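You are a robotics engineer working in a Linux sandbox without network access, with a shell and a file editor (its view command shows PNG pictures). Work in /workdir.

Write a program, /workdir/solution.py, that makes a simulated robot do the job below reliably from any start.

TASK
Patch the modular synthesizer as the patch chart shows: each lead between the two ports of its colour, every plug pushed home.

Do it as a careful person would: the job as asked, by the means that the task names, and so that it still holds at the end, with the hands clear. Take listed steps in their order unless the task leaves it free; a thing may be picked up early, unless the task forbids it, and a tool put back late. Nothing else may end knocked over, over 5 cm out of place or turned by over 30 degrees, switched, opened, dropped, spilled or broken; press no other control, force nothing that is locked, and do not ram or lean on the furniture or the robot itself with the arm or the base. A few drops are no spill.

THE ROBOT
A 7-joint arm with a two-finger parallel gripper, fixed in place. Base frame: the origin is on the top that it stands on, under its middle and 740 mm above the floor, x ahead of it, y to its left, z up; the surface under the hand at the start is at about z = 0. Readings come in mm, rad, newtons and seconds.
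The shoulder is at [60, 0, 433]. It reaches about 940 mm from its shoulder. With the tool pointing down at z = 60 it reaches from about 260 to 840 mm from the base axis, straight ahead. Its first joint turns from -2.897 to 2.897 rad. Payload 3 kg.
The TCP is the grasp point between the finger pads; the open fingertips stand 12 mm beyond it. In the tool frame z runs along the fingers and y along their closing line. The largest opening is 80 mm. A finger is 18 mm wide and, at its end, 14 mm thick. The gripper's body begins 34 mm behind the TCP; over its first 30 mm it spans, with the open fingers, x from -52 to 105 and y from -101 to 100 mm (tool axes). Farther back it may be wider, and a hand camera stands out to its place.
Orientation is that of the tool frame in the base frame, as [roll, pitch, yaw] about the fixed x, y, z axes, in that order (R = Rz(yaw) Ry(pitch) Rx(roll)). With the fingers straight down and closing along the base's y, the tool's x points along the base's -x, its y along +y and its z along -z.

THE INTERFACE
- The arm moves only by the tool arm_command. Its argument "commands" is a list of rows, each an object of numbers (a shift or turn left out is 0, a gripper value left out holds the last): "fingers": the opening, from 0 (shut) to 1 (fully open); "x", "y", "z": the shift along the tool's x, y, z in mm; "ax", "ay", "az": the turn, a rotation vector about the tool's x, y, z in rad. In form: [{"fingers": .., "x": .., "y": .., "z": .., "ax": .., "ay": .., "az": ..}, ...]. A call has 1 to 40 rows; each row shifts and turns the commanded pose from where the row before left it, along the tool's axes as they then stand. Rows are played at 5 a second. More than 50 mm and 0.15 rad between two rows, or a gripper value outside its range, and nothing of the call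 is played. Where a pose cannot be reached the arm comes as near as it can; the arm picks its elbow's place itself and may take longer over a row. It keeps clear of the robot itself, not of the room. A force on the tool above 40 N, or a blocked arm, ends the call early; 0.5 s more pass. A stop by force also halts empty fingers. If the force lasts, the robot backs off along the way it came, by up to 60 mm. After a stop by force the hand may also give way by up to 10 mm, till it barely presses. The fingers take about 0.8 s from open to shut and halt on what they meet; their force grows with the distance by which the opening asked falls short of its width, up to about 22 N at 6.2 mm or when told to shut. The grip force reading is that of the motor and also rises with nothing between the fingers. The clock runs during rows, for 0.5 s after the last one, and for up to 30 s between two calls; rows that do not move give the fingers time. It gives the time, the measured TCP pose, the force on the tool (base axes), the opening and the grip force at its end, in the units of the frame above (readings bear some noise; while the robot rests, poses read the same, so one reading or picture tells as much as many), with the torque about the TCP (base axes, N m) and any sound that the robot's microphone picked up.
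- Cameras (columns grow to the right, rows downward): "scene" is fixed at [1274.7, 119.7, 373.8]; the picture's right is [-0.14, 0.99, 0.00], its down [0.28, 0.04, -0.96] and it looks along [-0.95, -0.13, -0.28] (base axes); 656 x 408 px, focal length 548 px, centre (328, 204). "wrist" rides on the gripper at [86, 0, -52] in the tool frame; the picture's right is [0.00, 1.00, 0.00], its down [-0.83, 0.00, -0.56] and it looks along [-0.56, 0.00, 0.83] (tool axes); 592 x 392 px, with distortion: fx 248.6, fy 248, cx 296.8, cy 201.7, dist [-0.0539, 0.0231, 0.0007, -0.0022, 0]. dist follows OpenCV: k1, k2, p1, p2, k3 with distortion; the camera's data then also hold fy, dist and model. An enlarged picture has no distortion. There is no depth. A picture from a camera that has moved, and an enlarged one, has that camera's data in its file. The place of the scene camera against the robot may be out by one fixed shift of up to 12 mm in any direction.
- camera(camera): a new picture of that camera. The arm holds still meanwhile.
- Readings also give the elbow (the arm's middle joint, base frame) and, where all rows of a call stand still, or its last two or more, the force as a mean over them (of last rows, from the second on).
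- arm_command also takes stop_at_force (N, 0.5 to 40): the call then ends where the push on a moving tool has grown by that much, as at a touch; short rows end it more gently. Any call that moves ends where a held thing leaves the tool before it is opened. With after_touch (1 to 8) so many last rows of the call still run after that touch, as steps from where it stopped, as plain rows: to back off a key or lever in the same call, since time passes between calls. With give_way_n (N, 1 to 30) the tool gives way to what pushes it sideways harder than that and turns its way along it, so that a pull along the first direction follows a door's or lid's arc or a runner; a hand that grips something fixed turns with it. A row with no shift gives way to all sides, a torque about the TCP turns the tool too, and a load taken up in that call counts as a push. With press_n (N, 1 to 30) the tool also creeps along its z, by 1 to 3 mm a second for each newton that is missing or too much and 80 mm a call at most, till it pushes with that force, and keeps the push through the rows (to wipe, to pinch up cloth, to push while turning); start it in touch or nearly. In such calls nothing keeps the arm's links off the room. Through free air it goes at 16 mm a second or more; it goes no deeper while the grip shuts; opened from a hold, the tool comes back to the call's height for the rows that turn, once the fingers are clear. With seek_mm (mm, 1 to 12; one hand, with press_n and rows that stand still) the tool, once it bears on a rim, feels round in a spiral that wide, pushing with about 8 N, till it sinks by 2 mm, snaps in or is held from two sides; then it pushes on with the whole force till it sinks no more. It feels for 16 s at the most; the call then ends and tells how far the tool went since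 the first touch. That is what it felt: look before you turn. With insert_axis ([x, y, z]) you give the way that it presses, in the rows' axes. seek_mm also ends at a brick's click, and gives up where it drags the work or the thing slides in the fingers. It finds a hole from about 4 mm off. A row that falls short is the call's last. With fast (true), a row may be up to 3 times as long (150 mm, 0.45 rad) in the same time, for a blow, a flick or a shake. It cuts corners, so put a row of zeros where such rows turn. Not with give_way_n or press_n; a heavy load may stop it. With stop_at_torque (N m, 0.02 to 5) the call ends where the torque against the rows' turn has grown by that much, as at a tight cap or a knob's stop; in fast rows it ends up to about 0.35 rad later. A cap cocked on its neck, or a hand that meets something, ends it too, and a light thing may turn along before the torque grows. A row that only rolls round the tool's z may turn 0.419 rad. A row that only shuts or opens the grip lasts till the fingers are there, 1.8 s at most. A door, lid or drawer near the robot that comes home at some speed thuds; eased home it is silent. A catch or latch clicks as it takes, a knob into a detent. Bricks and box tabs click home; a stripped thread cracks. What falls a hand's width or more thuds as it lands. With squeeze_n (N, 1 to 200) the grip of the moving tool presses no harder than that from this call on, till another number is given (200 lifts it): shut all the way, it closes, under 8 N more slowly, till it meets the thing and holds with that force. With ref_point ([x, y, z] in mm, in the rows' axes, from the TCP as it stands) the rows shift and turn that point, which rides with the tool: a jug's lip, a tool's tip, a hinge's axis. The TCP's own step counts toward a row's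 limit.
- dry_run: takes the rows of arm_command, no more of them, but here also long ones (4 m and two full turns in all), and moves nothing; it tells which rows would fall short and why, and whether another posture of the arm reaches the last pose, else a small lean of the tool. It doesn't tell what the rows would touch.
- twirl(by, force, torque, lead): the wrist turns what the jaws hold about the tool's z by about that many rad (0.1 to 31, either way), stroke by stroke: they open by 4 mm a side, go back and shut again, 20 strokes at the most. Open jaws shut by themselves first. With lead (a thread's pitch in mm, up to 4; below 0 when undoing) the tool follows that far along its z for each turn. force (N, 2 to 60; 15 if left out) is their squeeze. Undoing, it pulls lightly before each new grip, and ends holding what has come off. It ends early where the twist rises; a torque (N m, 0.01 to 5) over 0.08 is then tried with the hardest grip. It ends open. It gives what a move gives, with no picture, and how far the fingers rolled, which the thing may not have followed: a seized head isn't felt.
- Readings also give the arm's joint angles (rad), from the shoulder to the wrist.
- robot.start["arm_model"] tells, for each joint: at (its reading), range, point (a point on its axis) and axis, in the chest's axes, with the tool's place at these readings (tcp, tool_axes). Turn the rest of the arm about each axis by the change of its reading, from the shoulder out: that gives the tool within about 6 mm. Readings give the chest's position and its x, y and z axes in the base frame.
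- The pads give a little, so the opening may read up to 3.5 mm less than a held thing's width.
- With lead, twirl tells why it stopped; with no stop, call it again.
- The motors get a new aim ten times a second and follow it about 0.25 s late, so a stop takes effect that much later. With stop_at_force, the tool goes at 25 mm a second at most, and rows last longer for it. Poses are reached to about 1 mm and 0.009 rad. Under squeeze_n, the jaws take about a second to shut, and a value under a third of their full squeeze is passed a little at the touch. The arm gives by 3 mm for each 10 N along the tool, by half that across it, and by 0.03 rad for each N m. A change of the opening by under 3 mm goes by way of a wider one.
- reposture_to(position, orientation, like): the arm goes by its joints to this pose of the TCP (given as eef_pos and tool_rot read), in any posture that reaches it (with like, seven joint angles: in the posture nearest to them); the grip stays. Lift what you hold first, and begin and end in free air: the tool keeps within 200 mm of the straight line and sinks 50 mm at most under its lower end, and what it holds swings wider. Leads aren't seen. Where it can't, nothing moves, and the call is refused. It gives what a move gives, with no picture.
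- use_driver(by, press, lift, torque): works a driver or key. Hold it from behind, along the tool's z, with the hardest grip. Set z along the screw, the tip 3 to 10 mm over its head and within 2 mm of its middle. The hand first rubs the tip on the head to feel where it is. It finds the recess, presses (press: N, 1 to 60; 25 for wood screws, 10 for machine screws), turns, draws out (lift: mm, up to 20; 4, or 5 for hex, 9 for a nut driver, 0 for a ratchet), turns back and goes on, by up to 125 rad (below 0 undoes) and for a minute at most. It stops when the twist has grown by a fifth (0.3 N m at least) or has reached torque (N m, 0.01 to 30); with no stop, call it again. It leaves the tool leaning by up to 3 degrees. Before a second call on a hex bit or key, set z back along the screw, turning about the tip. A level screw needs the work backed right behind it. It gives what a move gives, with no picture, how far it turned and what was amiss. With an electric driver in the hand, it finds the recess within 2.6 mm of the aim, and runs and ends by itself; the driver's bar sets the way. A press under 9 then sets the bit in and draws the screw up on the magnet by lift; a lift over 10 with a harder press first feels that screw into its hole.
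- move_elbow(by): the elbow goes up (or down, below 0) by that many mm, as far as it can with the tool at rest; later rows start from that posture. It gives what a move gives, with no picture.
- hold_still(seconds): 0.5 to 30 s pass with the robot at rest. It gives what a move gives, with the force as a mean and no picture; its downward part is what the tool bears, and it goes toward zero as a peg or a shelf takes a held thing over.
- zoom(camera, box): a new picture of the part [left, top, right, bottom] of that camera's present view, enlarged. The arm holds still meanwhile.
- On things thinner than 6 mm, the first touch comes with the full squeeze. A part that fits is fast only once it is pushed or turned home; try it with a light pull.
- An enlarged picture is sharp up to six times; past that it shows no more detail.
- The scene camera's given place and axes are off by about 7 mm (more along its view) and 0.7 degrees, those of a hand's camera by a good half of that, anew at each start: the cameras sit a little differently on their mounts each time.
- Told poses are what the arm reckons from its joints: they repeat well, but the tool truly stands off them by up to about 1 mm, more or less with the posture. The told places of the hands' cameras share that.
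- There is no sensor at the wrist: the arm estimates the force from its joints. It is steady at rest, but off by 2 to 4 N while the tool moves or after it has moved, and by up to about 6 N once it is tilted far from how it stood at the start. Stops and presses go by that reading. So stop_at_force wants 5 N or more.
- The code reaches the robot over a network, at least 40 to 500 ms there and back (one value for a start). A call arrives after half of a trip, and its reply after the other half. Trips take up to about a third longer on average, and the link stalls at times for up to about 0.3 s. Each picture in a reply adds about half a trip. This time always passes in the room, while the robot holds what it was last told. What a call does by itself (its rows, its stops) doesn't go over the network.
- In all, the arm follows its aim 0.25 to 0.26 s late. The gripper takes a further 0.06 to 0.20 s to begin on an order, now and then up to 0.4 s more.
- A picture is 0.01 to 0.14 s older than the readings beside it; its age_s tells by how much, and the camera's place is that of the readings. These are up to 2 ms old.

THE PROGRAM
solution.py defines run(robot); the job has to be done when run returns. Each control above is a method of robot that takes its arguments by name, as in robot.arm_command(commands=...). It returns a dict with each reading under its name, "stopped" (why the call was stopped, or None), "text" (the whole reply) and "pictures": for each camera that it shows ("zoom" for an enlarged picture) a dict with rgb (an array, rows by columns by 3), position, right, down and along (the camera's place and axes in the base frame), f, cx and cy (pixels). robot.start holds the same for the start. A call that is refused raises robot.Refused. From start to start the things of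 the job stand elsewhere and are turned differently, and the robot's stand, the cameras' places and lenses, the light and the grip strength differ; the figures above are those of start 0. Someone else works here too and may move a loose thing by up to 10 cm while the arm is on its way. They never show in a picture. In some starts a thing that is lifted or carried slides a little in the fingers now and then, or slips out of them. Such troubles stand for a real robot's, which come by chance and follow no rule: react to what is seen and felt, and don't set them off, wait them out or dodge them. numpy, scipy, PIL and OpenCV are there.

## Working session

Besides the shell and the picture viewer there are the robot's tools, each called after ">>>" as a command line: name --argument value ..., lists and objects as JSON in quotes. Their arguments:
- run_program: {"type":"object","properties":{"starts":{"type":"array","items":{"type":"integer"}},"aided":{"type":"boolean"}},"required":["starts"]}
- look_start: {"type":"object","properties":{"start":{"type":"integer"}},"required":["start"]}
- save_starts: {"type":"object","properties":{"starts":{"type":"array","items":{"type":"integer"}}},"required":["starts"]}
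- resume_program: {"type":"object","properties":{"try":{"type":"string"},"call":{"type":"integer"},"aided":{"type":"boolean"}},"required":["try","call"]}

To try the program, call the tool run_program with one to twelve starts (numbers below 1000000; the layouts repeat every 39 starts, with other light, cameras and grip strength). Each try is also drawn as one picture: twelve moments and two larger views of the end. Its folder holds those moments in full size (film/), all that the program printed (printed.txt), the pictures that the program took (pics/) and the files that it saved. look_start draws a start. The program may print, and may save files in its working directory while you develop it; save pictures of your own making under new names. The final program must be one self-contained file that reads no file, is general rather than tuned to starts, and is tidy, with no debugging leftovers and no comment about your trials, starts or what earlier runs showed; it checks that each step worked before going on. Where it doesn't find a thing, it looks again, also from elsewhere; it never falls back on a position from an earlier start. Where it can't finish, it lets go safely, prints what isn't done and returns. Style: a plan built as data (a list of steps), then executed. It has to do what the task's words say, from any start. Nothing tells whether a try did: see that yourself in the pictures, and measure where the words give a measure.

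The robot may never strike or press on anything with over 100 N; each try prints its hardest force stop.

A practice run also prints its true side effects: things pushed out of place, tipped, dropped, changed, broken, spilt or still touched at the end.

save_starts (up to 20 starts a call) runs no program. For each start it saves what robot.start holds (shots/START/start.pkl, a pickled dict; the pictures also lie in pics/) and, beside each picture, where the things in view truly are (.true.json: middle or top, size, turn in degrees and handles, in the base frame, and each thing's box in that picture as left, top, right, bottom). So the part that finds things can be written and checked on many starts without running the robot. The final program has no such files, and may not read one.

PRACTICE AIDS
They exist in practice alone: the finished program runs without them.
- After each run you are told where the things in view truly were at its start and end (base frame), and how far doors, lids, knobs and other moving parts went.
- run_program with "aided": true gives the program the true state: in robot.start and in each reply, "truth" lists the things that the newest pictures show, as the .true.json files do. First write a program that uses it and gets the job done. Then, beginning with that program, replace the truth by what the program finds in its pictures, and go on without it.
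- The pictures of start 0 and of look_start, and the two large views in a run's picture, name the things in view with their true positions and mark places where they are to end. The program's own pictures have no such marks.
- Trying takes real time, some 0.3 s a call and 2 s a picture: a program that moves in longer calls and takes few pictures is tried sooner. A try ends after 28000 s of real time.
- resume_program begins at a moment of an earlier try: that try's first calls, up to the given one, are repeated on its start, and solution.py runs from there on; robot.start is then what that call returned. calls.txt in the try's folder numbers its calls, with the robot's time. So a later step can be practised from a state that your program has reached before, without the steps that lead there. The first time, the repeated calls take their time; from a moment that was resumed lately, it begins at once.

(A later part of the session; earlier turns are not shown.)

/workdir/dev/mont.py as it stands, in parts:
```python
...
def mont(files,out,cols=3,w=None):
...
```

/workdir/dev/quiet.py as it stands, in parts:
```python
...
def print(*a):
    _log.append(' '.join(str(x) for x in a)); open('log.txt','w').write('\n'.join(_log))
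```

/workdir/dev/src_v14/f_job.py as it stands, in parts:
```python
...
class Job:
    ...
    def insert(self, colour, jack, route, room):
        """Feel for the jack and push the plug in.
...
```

>>> run_program --starts '[121071,412754,898981,796310,518685,632147,542356,290091,33227,329099,900843,714960]'

```text
start 121071: the program ran to its end; ended at 936 s after 360 calls; force stops 0; side effects: none; picture: runs/041_start121071/film.png
truly, at the start (base frame, mm): red patch lead middle [445.0, 172.0, 14.0]; red plug middle [465.0, 91.0, 17.0], turned 179.0 degrees; red plug middle [421.0, 92.0, 17.0], turned 179.0 degrees; yellow patch lead middle [708.0, 167.0, 14.0]; yellow plug middle [729.0, 86.0, 17.0], turned 179.0 degrees; yellow plug middle [685.0, 87.0, 17.0], turned 179.0 degrees; green patch lead middle [357.0, 174.0, 14.0]; green plug middle [377.0, 93.0, 17.0], turned 179.0 degrees; green plug middle [333.0, 93.0, 17.0], turned 179.0 degrees; blue patch lead middle [620.0, 169.0, 14.0]; blue plug middle [641.0, 88.0, 17.0], turned 179.0 degrees; blue plug middle [597.0, 89.0, 17.0], turned 179.0 degrees; orange patch lead middle [268.0, 175.0, 14.0]; orange plug middle [289.0, 94.0, 17.0], turned 179.0 degrees; orange plug middle [245.0, 95.0, 17.0], turned 179.0 degrees; purple patch lead middle [532.0, 170.0, 14.0]
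truly, at the end (base frame, mm): red patch lead middle [583.0, 1.0, 140.0]; red plug middle [568.0, 23.0, 68.0], turned 17.0 degrees; red plug middle [623.0, 22.0, 68.0], turned -97.0 degrees; yellow patch lead middle [505.0, 0.0, 141.0]; yellow plug middle [458.0, 25.0, 68.0], turned -35.0 degrees; yellow plug middle [567.0, -15.0, 68.0], turned -143.0 degrees; green patch lead middle [569.0, 15.0, 142.0]; green plug middle [622.0, -16.0, 68.0], turned -138.0 degrees; green plug middle [513.0, 24.0, 68.0], turned -167.0 degrees; blue patch lead middle [451.0, 3.0, 142.0]; blue plug middle [403.0, 26.0, 68.0], turned -39.0 degrees; blue plug middle [512.0, -14.0, 68.0], turned -144.0 degrees; orange patch lead middle [372.0, 13.0, 146.0]; orange plug middle [403.0, -12.0, 68.0], turned -140.0 degrees; orange plug middle [348.0, 27.0, 68.0], turned -151.0 degrees; purple patch lead middle [395.0, -22.0, 109.0]
All the leads are patched.

start 412754: the program ran to its end; ended at 923 s after 377 calls; force stops 0; side effects: none; picture: runs/041_start412754/film.png
truly, at the start (base frame, mm): red patch lead middle [451.0, 152.0, 14.0]; red plug middle [473.0, 71.0, 17.0], turned 180.0 degrees; red plug middle [429.0, 71.0, 17.0], turned -180.0 degrees; yellow patch lead middle [715.0, 151.0, 14.0]; yellow plug middle [737.0, 71.0, 17.0], turned 180.0 degrees; yellow plug middle [693.0, 71.0, 17.0], turned -180.0 degrees; green patch lead middle [364.0, 152.0, 14.0]; green plug middle [385.0, 71.0, 17.0], turned 180.0 degrees; green plug middle [341.0, 71.0, 17.0], turned -180.0 degrees; blue patch lead middle [627.0, 151.0, 14.0]; blue plug middle [649.0, 71.0, 17.0], turned 180.0 degrees; blue plug middle [605.0, 71.0, 17.0], turned -180.0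 degrees; orange patch lead middle [275.0, 151.0, 14.0]; orange plug middle [297.0, 71.0, 17.0], turned 180.0 degrees; orange plug middle [253.0, 71.0, 17.0], turned -180.0 degrees; purple patch lead middle [539.0, 151.0, 14.0]
truly, at the end (base frame, mm): red patch lead middle [593.0, -19.0, 138.0]; red plug middle [578.0, 5.0, 68.0], turned 15.0 degrees; red plug middle [633.0, 5.0, 68.0], turned -98.0 degrees; yellow patch lead middle [513.0, -27.0, 139.0]; yellow plug middle [468.0, 5.0, 68.0], turned 10.0 degrees; yellow plug middle [578.0, -33.0, 68.0], turned -141.0 degrees; green patch lead middle [578.0, -3.0, 142.0]; green plug middle [633.0, -33.0, 68.0], turned -139.0 degrees; green plug middle [523.0, 5.0, 68.0], turned 172.0 degrees; blue patch lead middle [456.0, -23.0, 136.0]; blue plug middle [413.0, 5.0, 68.0], turned -36.0 degrees; blue plug middle [523.0, -33.0, 68.0], turned -141.0 degrees; orange patch lead middle [392.0, -24.0, 145.0]; orange plug middle [413.0, -33.0, 68.0], turned -150.0 degrees; orange plug middle [358.0, 5.0, 68.0], turned -160.0 degrees; purple patch lead middle [408.0, -17.0, 120.0]
plug_in: the purple lead lay over the jack
All the leads are patched.

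start 898981: the program ran to its end; ended at 783 s after 351 calls; force stops 0; side effects: none; picture: runs/041_start898981/film.png
truly, at the start (base frame, mm): red patch lead middle [457.0, 121.0, 14.0]; red plug middle [478.0, 40.0, 17.0], turned 179.0 degrees; red plug middle [434.0, 40.0, 17.0], turned 179.0 degrees; yellow patch lead middle [721.0, 117.0, 14.0]; yellow plug middle [742.0, 37.0, 17.0], turned 179.0 degrees; yellow plug middle [698.0, 37.0, 17.0], turned 179.0 degrees; green patch lead middle [370.0, 122.0, 14.0]; green plug middle [390.0, 41.0, 17.0], turned 179.0 degrees; green plug middle [346.0, 41.0, 17.0], turned 179.0 degrees; blue patch lead middle [633.0, 119.0, 14.0]; blue plug middle [654.0, 38.0, 17.0], turned 179.0 degrees; blue plug middle [610.0, 38.0, 17.0], turned 179.0 degrees; orange patch lead middle [281.0, 122.0, 14.0]; orange plug middle [302.0, 42.0, 17.0], turned 179.0 degrees; orange plug middle [258.0, 42.0, 17.0], turned 179.0 degrees; purple patch lead middle [545.0, 119.0, 14.0]
truly, at the end (base frame, mm): red patch lead middle [598.0, -42.0, 142.0]; red plug middle [637.0, -28.0, 68.0], turned -102.0 degrees; red plug middle [582.0, -27.0, 68.0], turned -156.0 degrees; yellow patch lead middle [528.0, -35.0, 142.0]; yellow plug middle [582.0, -66.0, 68.0], turned -153.0 degrees; yellow plug middle [472.0, -26.0, 68.0], turned 160.0 degrees; green patch lead middle [584.0, -34.0, 142.0]; green plug middle [637.0, -66.0, 68.0], turned -143.0 degrees; green plug middle [527.0, -27.0, 68.0], turned 165.0 degrees; blue patch lead middle [463.0, -54.0, 139.0]; blue plug middle [417.0, -26.0, 68.0], turned -54.0 degrees; blue plug middle [527.0, -65.0, 68.0], turned -149.0 degrees; orange patch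 lead middle [390.0, -37.0, 145.0]; orange plug middle [417.0, -64.0, 68.0], turned -155.0 degrees; orange plug middle [362.0, -25.0, 68.0], turned -165.0 degrees; purple patch lead middle [400.0, -48.0, 92.0]
All the leads are patched.

start 796310: the program ran to its end; ended at 995 s after 379 calls; force stops 0; side effects: none; picture: runs/041_start796310/film.png
truly, at the start (base frame, mm): red patch lead middle [451.0, 52.0, 14.0]; red plug middle [473.0, -29.0, 17.0], turned 180.0 degrees; red plug middle [429.0, -29.0, 17.0], turned -180.0 degrees; yellow patch lead middle [715.0, 51.0, 14.0]; yellow plug middle [737.0, -29.0, 17.0], turned 180.0 degrees; yellow plug middle [693.0, -29.0, 17.0], turned -180.0 degrees; green patch lead middle [363.0, 52.0, 14.0]; green plug middle [385.0, -29.0, 17.0], turned 180.0 degrees; green plug middle [341.0, -29.0, 17.0], turned -180.0 degrees; blue patch lead middle [627.0, 51.0, 14.0]; blue plug middle [649.0, -29.0, 17.0], turned 180.0 degrees; blue plug middle [605.0, -29.0, 17.0], turned -180.0 degrees; orange patch lead middle [275.0, 51.0, 14.0]; orange plug middle [297.0, -29.0, 17.0], turned 180.0 degrees; orange plug middle [253.0, -29.0, 17.0], turned -180.0 degrees; purple patch lead middle [539.0, 51.0, 14.0]
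truly, at the end (base frame, mm): red patch lead middle [596.0, -110.0, 142.0]; red plug middle [633.0, -95.0, 68.0], turned -88.0 degrees; red plug middle [578.0, -95.0, 68.0], turned -132.0 degrees; yellow patch lead middle [515.0, -121.0, 142.0]; yellow plug middle [468.0, -95.0, 68.0], turned -34.0 degrees; yellow plug middle [578.0, -133.0, 68.0], turned -135.0 degrees; green patch lead middle [579.0, -102.0, 141.0]; green plug middle [633.0, -133.0, 68.0], turned -140.0 degrees; green plug middle [523.0, -95.0, 68.0], turned -170.0 degrees; blue patch lead middle [459.0, -121.0, 141.0]; blue plug middle [413.0, -95.0, 68.0], turned -30.0 degrees; blue plug middle [523.0, -133.0, 68.0], turned -141.0 degrees; orange patch lead middle [383.0, -107.0, 146.0]; orange plug middle [413.0, -133.0, 68.0], turned -143.0 degrees; orange plug middle [358.0, -95.0, 68.0], turned -150.0 degrees; purple patch lead middle [413.0, -158.0, 96.0]
All the leads are patched.

start 518685: the program ran to its end; ended at 1451 s after 505 calls; force stops 0; side effects: none; picture: runs/041_start518685/film.png
truly, at the start (base frame, mm): red patch lead middle [406.0, 120.0, 14.0]; red plug middle [429.0, 39.0, 17.0], turned -179.0 degrees; red plug middle [385.0, 38.0, 17.0], turned -179.0 degrees; yellow patch lead middle [669.0, 125.0, 14.0]; yellow plug middle [693.0, 45.0, 17.0], turned -179.0 degrees; yellow plug middle [649.0, 44.0, 17.0], turned -179.0 degrees; green patch lead middle [318.0, 118.0, 14.0]; green plug middle [341.0, 37.0, 17.0], turned -179.0 degrees; green plug middle [297.0, 36.0, 17.0], turned -179.0 degrees; blue patch lead middle [582.0, 123.0, 14.0]; blue plug middle [605.0, 43.0, 17.0], turned -179.0 degrees; blue plug middle [561.0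, 42.0, 17.0], turned -179.0 degrees; orange patch lead middle [229.0, 115.0, 14.0]; orange plug middle [253.0, 36.0, 17.0], turned -179.0 degrees; orange plug middle [209.0, 35.0, 17.0], turned -179.0 degrees; purple patch lead middle [493.0, 121.0, 14.0]
truly, at the end (base frame, mm): red patch lead middle [551.0, -39.0, 142.0]; red plug middle [589.0, -24.0, 68.0], turned -93.0 degrees; red plug middle [534.0, -25.0, 68.0], turned -138.0 degrees; yellow patch lead middle [482.0, -35.0, 142.0]; yellow plug middle [535.0, -63.0, 68.0], turned -162.0 degrees; yellow plug middle [425.0, -28.0, 68.0], turned 172.0 degrees; green patch lead middle [536.0, -32.0, 141.0]; green plug middle [590.0, -62.0, 68.0], turned -133.0 degrees; green plug middle [479.0, -27.0, 68.0], turned -156.0 degrees; blue patch lead middle [419.0, -49.0, 131.0]; blue plug middle [369.0, -30.0, 68.0], turned -43.0 degrees; blue plug middle [481.0, -65.0, 68.0], turned -157.0 degrees; orange patch lead middle [357.0, -51.0, 101.0]; orange plug middle [315.0, -31.0, 68.0], turned -72.0 degrees; orange plug middle [370.0, -68.0, 68.0], turned 142.0 degrees; purple patch lead middle [369.0, -32.0, 82.0]
plug_in: no purple plug lay where it could be taken
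plug_in: the orange plug went in without a snap
plug_in: the orange plug went in without a snap
plug_in: the orange plug went in without a snap
plug_in: something kept the orange plug from going home
plug_in: the purple lead lay over the jack
All the leads are patched.

start 632147: the program ran to its end; ended at 851 s after 360 calls; force stops 0; side effects: none; picture: runs/041_start632147/film.png
truly, at the start (base frame, mm): red patch lead middle [440.0, -205.0, 14.0]; red plug middle [401.0, -279.0, 17.0], turned 137.0 degrees; red plug middle [369.0, -249.0, 17.0], turned 137.0 degrees; yellow patch lead middle [632.0, -386.0, 14.0]; yellow plug middle [593.0, -460.0, 17.0], turned 137.0 degrees; yellow plug middle [561.0, -430.0, 17.0], turned 137.0 degrees; green patch lead middle [376.0, -145.0, 14.0]; green plug middle [337.0, -219.0, 17.0], turned 137.0 degrees; green plug middle [304.0, -189.0, 17.0], turned 137.0 degrees; blue patch lead middle [568.0, -326.0, 14.0]; blue plug middle [529.0, -400.0, 17.0], turned 137.0 degrees; blue plug middle [497.0, -369.0, 17.0], turned 137.0 degrees; orange patch lead middle [311.0, -85.0, 14.0]; orange plug middle [272.0, -159.0, 17.0], turned 137.0 degrees; orange plug middle [240.0, -129.0, 17.0], turned 137.0 degrees; purple patch lead middle [504.0, -266.0, 14.0]
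truly, at the end (base frame, mm): red patch lead middle [435.0, -421.0, 142.0]; red plug middle [472.0, -436.0, 68.0], turned -156.0 degrees; red plug middle [432.0, -399.0, 68.0], turned 153.0 degrees; yellow patch lead middle [370.0, -374.0, 142.0]; yellow plug middle [352.0, -324.0, 68.0], turned -69.0 degrees; yellow plug middle [406.0, -427.0, 68.0], turned 176.0 degrees; green patch lead middle [428.0, -407.0, 141.0]; green plug middle [446.0, -464.0, 68.0], turned 174.0 degrees; green plug middle [392.0, -362.0, 68.0], turned 158.0 degrees; blue patch lead middle [330.0, -336.0, 142.0]; blue plug middle [312.0, -286.0, 68.0], turned -88.0 degrees; blue plug middle [366.0, -389.0, 68.0], turned 177.0 degrees; orange patch lead middle [272.0, -274.0, 146.0]; orange plug middle [271.0, -249.0, 68.0], turned -86.0 degrees; orange plug middle [285.0, -314.0, 68.0], turned 167.0 degrees; purple patch lead middle [275.0, -303.0, 89.0]
All the leads are patched.

start 542356: the program ran to its end; ended at 864 s after 374 calls; force stops 0; side effects: none; picture: runs/041_start542356/film.png
truly, at the start (base frame, mm): red patch lead middle [458.0, 157.0, 14.0]; red plug middle [478.0, 75.0, 17.0], turned 179.0 degrees; red plug middle [434.0, 76.0, 17.0], turned 179.0 degrees; yellow patch lead middle [721.0, 152.0, 14.0]; yellow plug middle [742.0, 72.0, 17.0], turned 179.0 degrees; yellow plug middle [698.0, 72.0, 17.0], turned 179.0 degrees; green patch lead middle [370.0, 158.0, 14.0]; green plug middle [390.0, 77.0, 17.0], turned 179.0 degrees; green plug middle [346.0, 77.0, 17.0], turned 179.0 degrees; blue patch lead middle [634.0, 154.0, 14.0]; blue plug middle [654.0, 73.0, 17.0], turned 179.0 degrees; blue plug middle [610.0, 74.0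, 17.0], turned 179.0 degrees; orange patch lead middle [281.0, 159.0, 14.0]; orange plug middle [302.0, 78.0, 17.0], turned 179.0 degrees; orange plug middle [258.0, 78.0, 17.0], turned 179.0 degrees; purple patch lead middle [545.0, 155.0, 14.0]
truly, at the end (base frame, mm): red patch lead middle [601.0, -1.0, 147.0]; red plug middle [582.0, 7.0, 68.0], turned 13.0 degrees; red plug middle [637.0, 7.0, 68.0], turned -98.0 degrees; yellow patch lead middle [526.0, -5.0, 143.0]; yellow plug middle [581.0, -30.0, 68.0], turned -152.0 degrees; yellow plug middle [472.0, 9.0, 68.0], turned -170.0 degrees; green patch lead middle [576.0, -13.0, 143.0]; green plug middle [527.0, 8.0, 68.0], turned -42.0 degrees; green plug middle [636.0, -31.0, 68.0], turned -132.0 degrees; blue patch lead middle [465.0, -12.0, 142.0]; blue plug middle [417.0, 10.0, 68.0], turned -52.0 degrees; blue plug middle [526.0, -30.0, 68.0], turned -145.0 degrees; orange patch lead middle [388.0, 0.0, 146.0]; orange plug middle [416.0, -28.0, 68.0], turned -140.0 degrees; orange plug middle [362.0, 11.0, 68.0], turned -164.0 degrees; purple patch lead middle [404.0, -26.0, 109.0]
All the leads are patched.

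start 290091: the program ran to its end; ended at 938 s after 354 calls; force stops 0; side effects: none; picture: runs/041_start290091/film.png
truly, at the start (base frame, mm): red patch lead middle [561.0, -165.0, 14.0]; red plug middle [538.0, -84.0, 17.0], turned 1.0 degrees; red plug middle [582.0, -84.0, 17.0], turned 1.0 degrees; yellow patch lead middle [297.0, -168.0, 14.0]; yellow plug middle [274.0, -88.0, 17.0], turned 1.0 degrees; yellow plug middle [318.0, -87.0, 17.0], turned 1.0 degrees; green patch lead middle [649.0, -164.0, 14.0]; green plug middle [626.0, -83.0, 17.0], turned 1.0 degrees; green plug middle [670.0, -83.0, 17.0], turned 1.0 degrees; blue patch lead middle [385.0, -167.0, 14.0]; blue plug middle [362.0, -87.0, 17.0], turned 1.0 degrees; blue plug middle [406.0, -86.0, 17.0], turned 1.0 degrees; orange patch lead middle [737.0, -162.0, 14.0]; orange plug middle [714.0, -82.0, 17.0], turned 1.0 degrees; orange plug middle [758.0, -82.0, 17.0], turned 1.0 degrees; purple patch lead middle [473.0, -166.0, 14.0]
truly, at the end (base frame, mm): red patch lead middle [404.0, -3.0, 141.0]; red plug middle [433.0, -20.0, 68.0], turned 122.0 degrees; red plug middle [378.0, -21.0, 68.0], turned 48.0 degrees; yellow patch lead middle [498.0, 22.0, 135.0]; yellow plug middle [543.0, -18.0, 68.0], turned 179.0 degrees; yellow plug middle [432.0, 18.0, 68.0], turned 109.0 degrees; green patch lead middle [442.0, 9.0, 139.0]; green plug middle [488.0, -19.0, 68.0], turned 116.0 degrees; green plug middle [378.0, 18.0, 68.0], turned 19.0 degrees; blue patch lead middle [550.0, 30.0, 124.0]; blue plug middle [487.0, 19.0, 68.0], turned 143.0 degrees; blue plug middle [598.0, -18.0, 68.0], turned 79.0 degrees; orange patch lead middle [641.0,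 21.0, 140.0]; orange plug middle [653.0, -17.0, 68.0], turned -179.0 degrees; orange plug middle [597.0, 20.0, 68.0], turned 118.0 degrees; purple patch lead middle [594.0, 55.0, 100.0]
All the leads are patched.

start 33227: the program ran to its end; ended at 935 s after 370 calls; force stops 0; side effects: none; picture: runs/041_start33227/film.png
truly, at the start (base frame, mm): red patch lead middle [406.0, -177.0, 14.0]; red plug middle [363.0, -249.0, 17.0], turned 134.0 degrees; red plug middle [332.0, -217.0, 17.0], turned 134.0 degrees; yellow patch lead middle [589.0, -367.0, 14.0]; yellow plug middle [546.0, -438.0, 17.0], turned 134.0 degrees; yellow plug middle [516.0, -407.0, 17.0], turned 134.0 degrees; green patch lead middle [344.0, -114.0, 14.0]; green plug middle [301.0, -186.0, 17.0], turned 134.0 degrees; green plug middle [271.0, -154.0, 17.0], turned 134.0 degrees; blue patch lead middle [528.0, -303.0, 14.0]; blue plug middle [485.0, -375.0, 17.0], turned 134.0 degrees; blue plug middle [454.0, -344.0, 17.0], turned 134.0 degrees; orange patch lead middle [282.0, -51.0, 14.0]; orange plug middle [240.0, -123.0, 17.0], turned 134.0 degrees; orange plug middle [209.0, -91.0, 17.0], turned 134.0 degrees; purple patch lead middle [466.0, -240.0, 14.0]
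truly, at the end (base frame, mm): red patch lead middle [391.0, -395.0, 142.0]; red plug middle [426.0, -410.0, 68.0], turned -146.0 degrees; red plug middle [388.0, -370.0, 68.0], turned -177.0 degrees; yellow patch lead middle [327.0, -342.0, 141.0]; yellow plug middle [312.0, -291.0, 68.0], turned -85.0 degrees; yellow plug middle [361.0, -397.0, 68.0], turned 163.0 degrees; green patch lead middle [385.0, -377.0, 142.0]; green plug middle [399.0, -436.0, 69.0], turned 172.0 degrees; green plug middle [350.0, -331.0, 68.0], turned 150.0 degrees; blue patch lead middle [290.0, -302.0, 142.0]; blue plug middle [273.0, -252.0, 68.0], turned -91.0 degrees; blue plug middle [322.0, -357.0, 68.0], turned 170.0 degrees; orange patch lead middle [256.0, -239.0, 144.0]; orange plug middle [246.0, -278.0, 68.0], turned 152.0 degrees; orange plug middle [235.0, -212.0, 68.0], turned 90.0 degrees; purple patch lead middle [236.0, -261.0, 85.0]
All the leads are patched.

start 329099: the program ran to its end; ended at 998 s after 423 calls; force stops 0; side effects: none; picture: runs/041_start329099/film.png
truly, at the start (base frame, mm): red patch lead middle [451.0, 152.0, 14.0]; red plug middle [473.0, 71.0, 17.0], turned 180.0 degrees; red plug middle [429.0, 71.0, 17.0], turned -180.0 degrees; yellow patch lead middle [715.0, 151.0, 14.0]; yellow plug middle [737.0, 71.0, 17.0], turned 180.0 degrees; yellow plug middle [693.0, 71.0, 17.0], turned -180.0 degrees; green patch lead middle [364.0, 152.0, 14.0]; green plug middle [385.0, 71.0, 17.0], turned 180.0 degrees; green plug middle [341.0, 71.0, 17.0], turned -180.0 degrees; blue patch lead middle [627.0, 151.0, 14.0]; blue plug middle [649.0, 71.0, 17.0], turned 180.0 degrees; blue plug middle [605.0, 71.0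, 17.0], turned -180.0 degrees; orange patch lead middle [275.0, 151.0, 14.0]; orange plug middle [297.0, 71.0, 17.0], turned 180.0 degrees; orange plug middle [253.0, 71.0, 17.0], turned -180.0 degrees; purple patch lead middle [539.0, 151.0, 14.0]
truly, at the end (base frame, mm): red patch lead middle [593.0, -16.0, 141.0]; red plug middle [578.0, 5.0, 68.0], turned 19.0 degrees; red plug middle [633.0, 5.0, 68.0], turned -92.0 degrees; yellow patch lead middle [523.0, -6.0, 142.0]; yellow plug middle [578.0, -33.0, 68.0], turned -137.0 degrees; yellow plug middle [468.0, 5.0, 68.0], turned -157.0 degrees; green patch lead middle [579.0, -4.0, 142.0]; green plug middle [633.0, -33.0, 68.0], turned -143.0 degrees; green plug middle [523.0, 5.0, 68.0], turned 173.0 degrees; blue patch lead middle [457.0, -21.0, 138.0]; blue plug middle [413.0, 5.0, 68.0], turned -38.0 degrees; blue plug middle [523.0, -33.0, 68.0], turned -137.0 degrees; orange patch lead middle [382.0, -11.0, 146.0]; orange plug middle [413.0, -33.0, 69.0], turned -148.0 degrees; orange plug middle [358.0, 5.0, 68.0], turned -135.0 degrees; purple patch lead middle [412.0, -57.0, 90.0]
plug_in: the fingers missed the purple plug's barrel
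plug_in: no purple plug lay where it could be taken
plug_in: something lay in the hand's way to the orange plug
plug_in: the red plug isn't where it was seen
All the leads are patched.

start 900843: the program ran to its end; ended at 911 s after 393 calls; force stops 0; side effects: none; picture: runs/041_start900843/film.png
truly, at the start (base frame, mm): red patch lead middle [168.0, 472.0, 14.0]; red plug middle [242.0, 432.0, 16.0], turned -133.0 degrees; red plug middle [212.0, 400.0, 16.0], turned -133.0 degrees; yellow patch lead middle [350.0, 663.0, 14.0]; yellow plug middle [423.0, 624.0, 16.0], turned -133.0 degrees; yellow plug middle [393.0, 592.0, 16.0], turned -133.0 degrees; green patch lead middle [108.0, 408.0, 14.0]; green plug middle [181.0, 368.0, 16.0], turned -133.0 degrees; green plug middle [151.0, 336.0, 16.0], turned -133.0 degrees; blue patch lead middle [289.0, 599.0, 14.0]; blue plug middle [363.0, 560.0, 16.0], turned -133.0 degrees; blue plug middle [333.0, 528.0, 16.0], turned -133.0 degrees; orange patch lead middle [47.0, 343.0, 14.0]; orange plug middle [121.0, 304.0, 16.0], turned -133.0 degrees; orange plug middle [90.0, 272.0, 16.0], turned -133.0 degrees; purple patch lead middle [229.0, 535.0, 14.0]
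truly, at the end (base frame, mm): red patch lead middle [380.0, 473.0, 147.0]; red plug middle [362.0, 462.0, 68.0], turned 47.0 degrees; red plug middle [400.0, 502.0, 68.0], turned -64.0 degrees; yellow patch lead middle [334.0, 404.0, 142.0]; yellow plug middle [286.0, 383.0, 68.0], turned 2.0 degrees; yellow plug middle [389.0, 436.0, 68.0], turned -102.0 degrees; green patch lead middle [370.0, 455.0, 143.0]; green plug middle [427.0, 476.0, 68.0], turned -119.0 degrees; green plug middle [324.0, 422.0, 68.0], turned -161.0 degrees; blue patch lead middle [297.0, 371.0, 142.0]; blue plug middle [352.0, 396.0, 68.0], turned -104.0 degrees; blue plug middle [248.0, 342.0, 68.0], turned -84.0 degrees; orange patch lead middle [243.0, 303.0, 145.0]; orange plug middle [276.0, 316.0, 68.0], turned -87.0 degrees; orange plug middle [210.0, 302.0, 68.0], turned -111.0 degrees; purple patch lead middle [269.0, 309.0, 107.0]
plug_in: the orange plug went in without a snap
All the leads are patched.

start 714960: the program ran to its end; ended at 842 s after 355 calls; force stops 0; side effects: none; picture: runs/041_start714960/film.png
truly, at the start (base frame, mm): red patch lead middle [444.0, 174.0, 14.0]; red plug middle [466.0, 93.0, 17.0], turned -180.0 degrees; red plug middle [422.0, 93.0, 17.0], turned -180.0 degrees; yellow patch lead middle [708.0, 174.0, 14.0]; yellow plug middle [730.0, 93.0, 17.0], turned -180.0 degrees; yellow plug middle [686.0, 93.0, 17.0], turned -180.0 degrees; green patch lead middle [357.0, 174.0, 14.0]; green plug middle [378.0, 93.0, 17.0], turned -180.0 degrees; green plug middle [334.0, 93.0, 17.0], turned -180.0 degrees; blue patch lead middle [620.0, 174.0, 14.0]; blue plug middle [642.0, 93.0, 17.0], turned -180.0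 degrees; blue plug middle [598.0, 93.0, 17.0], turned -180.0 degrees; orange patch lead middle [268.0, 174.0, 14.0]; orange plug middle [290.0, 93.0, 17.0], turned -180.0 degrees; orange plug middle [246.0, 93.0, 17.0], turned -180.0 degrees; purple patch lead middle [532.0, 174.0, 14.0]
truly, at the end (base frame, mm): red patch lead middle [589.0, 13.0, 142.0]; red plug middle [626.0, 27.0, 68.0], turned -84.0 degrees; red plug middle [571.0, 27.0, 68.0], turned -150.0 degrees; yellow patch lead middle [508.0, 5.0, 141.0]; yellow plug middle [461.0, 27.0, 68.0], turned -55.0 degrees; yellow plug middle [571.0, -11.0, 68.0], turned -155.0 degrees; green patch lead middle [572.0, 21.0, 141.0]; green plug middle [626.0, -11.0, 68.0], turned -142.0 degrees; green plug middle [516.0, 27.0, 68.0], turned -176.0 degrees; blue patch lead middle [454.0, 5.0, 142.0]; blue plug middle [406.0, 27.0, 68.0], turned -53.0 degrees; blue plug middle [516.0, -11.0, 68.0], turned -156.0 degrees; orange patch lead middle [384.0, 21.0, 145.0]; orange plug middle [406.0, -11.0, 68.0], turned 177.0 degrees; orange plug middle [351.0, 27.0, 68.0], turned 147.0 degrees; purple patch lead middle [394.0, -5.0, 90.0]
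All the leads are patched.
```

```bash
cd /workdir && cmp solution.py dev/final_v14.py && echo same && ls runs | grep '^041' && ls runs/041_start121071 runs/041_start121071/film | head -50 && ls runs/041_start121071/pics | tail -8
```

```text
same
041_start121071
041_start290091
041_start329099
041_start33227
041_start412754
041_start518685
041_start542356
041_start632147
041_start714960
041_start796310
041_start898981
041_start900843
runs/041_start121071:
calls.txt
film
film.png
pics
printed.txt
solution.py

runs/041_start121071/film:
00_0s.png
01_26s.png
02_78s.png
03_116s.png
04_156s.png
05_194s.png
06_288s.png
07_368s.png
08_464s.png
09_580s.png
10_809s.png
11_936s.png
401_wrist.json
401_wrist.png
403_wrist.json
403_wrist.png
405_wrist.json
405_wrist.png
407_wrist.json
407_wrist.png
```

```bash
cd /workdir && cat dev/mont.py && cat runs/041_start121071/printed.txt
```

```text
import sys, cv2, numpy as np
def mont(files,out,cols=3,w=None):
    ims=[cv2.imread(f) if isinstance(f,str) else f for f in files]
    w=w or max(i.shape[1] for i in ims)
    ims=[cv2.resize(i,(w,int(i.shape[0]*w/i.shape[1])),interpolation=cv2.INTER_AREA if i.shape[1]>w else cv2.INTER_CUBIC) for i in ims]
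    h=max(i.shape[0] for i in ims)
    rows=-(-len(ims)//cols); o=np.zeros((rows*h,cols*w,3),np.uint8)
    for k,i in enumerate(ims):
        y,x=k//cols*h,k%cols*w; o[y:y+i.shape[0],x:x+w]=i
        if isinstance(files[k],str): cv2.putText(o,files[k].split('/')[-1][:-4],(x+3,y+14),0,0.5,(0,255,255),1)
    cv2.imwrite(out,o)
if __name__=='__main__':
    mont(sys.argv[4:],sys.argv[1],int(sys.argv[2]),int(sys.argv[3]) or None)
All the leads are patched.
```

View /workdir/runs/041_start121071/film.png

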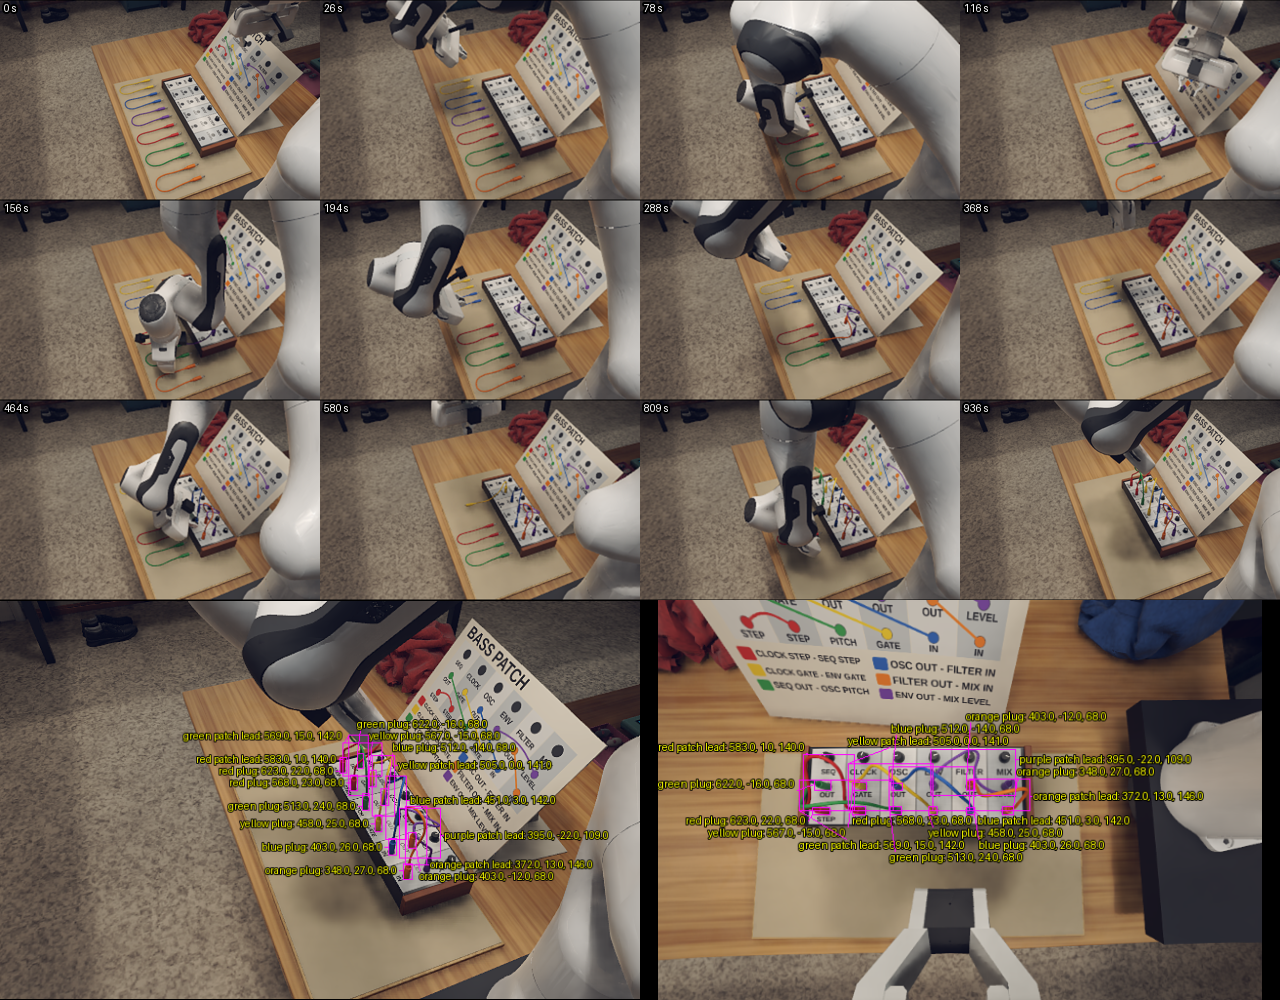

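```bash
cd /workdir && for d in runs/041_*; do echo $d $(ls $d/film | tail -1) $(ls $d/pics/*.png | wc -l); done; tail -30 runs/041_start121071/calls.txt | cut -c1-200; python3 -c "
import cv2;print(cv2.imread('runs/041_start121071/film.png').shape, cv2.imread('runs/041_start121071/film/11_936s.png').shape)"
```

```text
runs/041_start121071 11_936s.png 84
runs/041_start290091 11_938s.png 84
runs/041_start329099 11_998s.png 100
runs/041_start33227 11_935s.png 85
runs/041_start412754 11_923s.png 88
runs/041_start518685 11_1451s.png 113
runs/041_start542356 11_864s.png 84
runs/041_start632147 11_851s.png 84
runs/041_start714960 11_842s.png 85
runs/041_start796310 11_995s.png 87
runs/041_start898981 11_783s.png 83
runs/041_start900843 11_911s.png 89
331 877.7 s arm_command
332 879.9 s arm_command
333 880.3 s camera
334 882.0 s arm_command
335 884.1 s arm_command
336 885.6 s arm_command
337 889.5 s arm_command
338 894.0 s arm_command
339 894.4 s zoom
340 896.2 s arm_command
341 897.3 s arm_command
342 902.9 s arm_command
343 904.8 s arm_command
344 906.0 s arm_command
345 915.9 s arm_command
346 918.8 s arm_command
347 921.1 s arm_command
348 923.0 s arm_command
349 923.4 s camera
350 925.1 s arm_command
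351 925.5 s camera
352 927.0 s arm_command
353 927.4 s camera
354 929.2 s arm_command
355 929.6 s camera
356 931.5 s arm_command
357 931.9 s camera
358 933.6 s arm_command
359 934.0 s camera
360 935.8 s arm_command
(1000, 1280, 3) (400, 640, 3)
```

```bash
cd /workdir && python3 dev/mont.py view/m.png 3 592 $(ls runs/041_start121071/pics/*_wrist.png | tail -6) && cat runs/041_start121071/pics/407_wrist.json
```

```text
{"position": [424.0, 56.9, 326.2], "right": [-0.9997, 0.0232, -0.0029], "down": [0.0234, 0.9948, -0.0991], "along": [0.0006, -0.0991, -0.9951], "f": 248.6, "cx": 296.8, "cy": 201.7, "fy": 248.0, "dist": [-0.0539, 0.0231, 0.0007, -0.0022, 0], "model": "radial", "age_s": 0.042}
```

View /workdir/view/m.png

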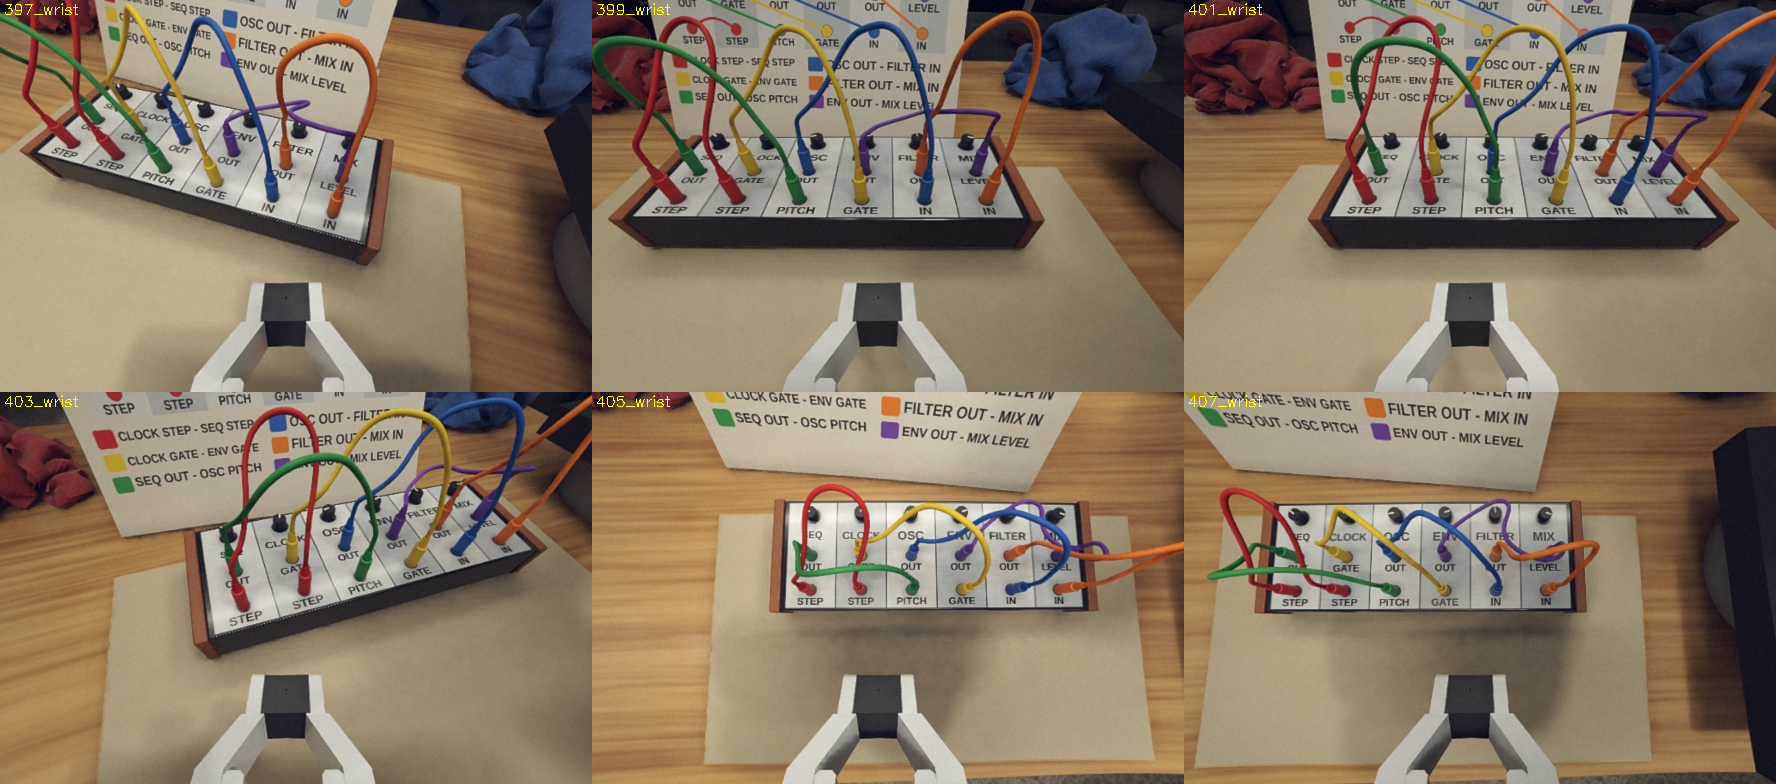

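```bash
cd /workdir && python3 - <<'E'
import glob,cv2,sys
sys.path.insert(0,'dev')
from mont import mont
ds=sorted(glob.glob('runs/041_start*'))
for part in range(3):
    ims=[]
    for d in ds[part*4:part*4+4]:
        fs=sorted(glob.glob(d+'/pics/*_wrist.png'),key=lambda f:int(f.split('/')[-1].split('_')[0]))
        for f in (fs[-5],fs[-4]):
            im=cv2.imread(f)[:270]
            im=cv2.resize(im,None,fx=1.6,fy=1.6,interpolation=cv2.INTER_CUBIC)
            cv2.putText(im,d.split('start')[1]+' '+f.split('/')[-1][:-4],(4,im.shape[0]-8),0,0.7,(0,255,255),2)
            ims.append(im)
    mont(ims,f'view/end{part}.png',2)
E
```

```text
(no output)
```

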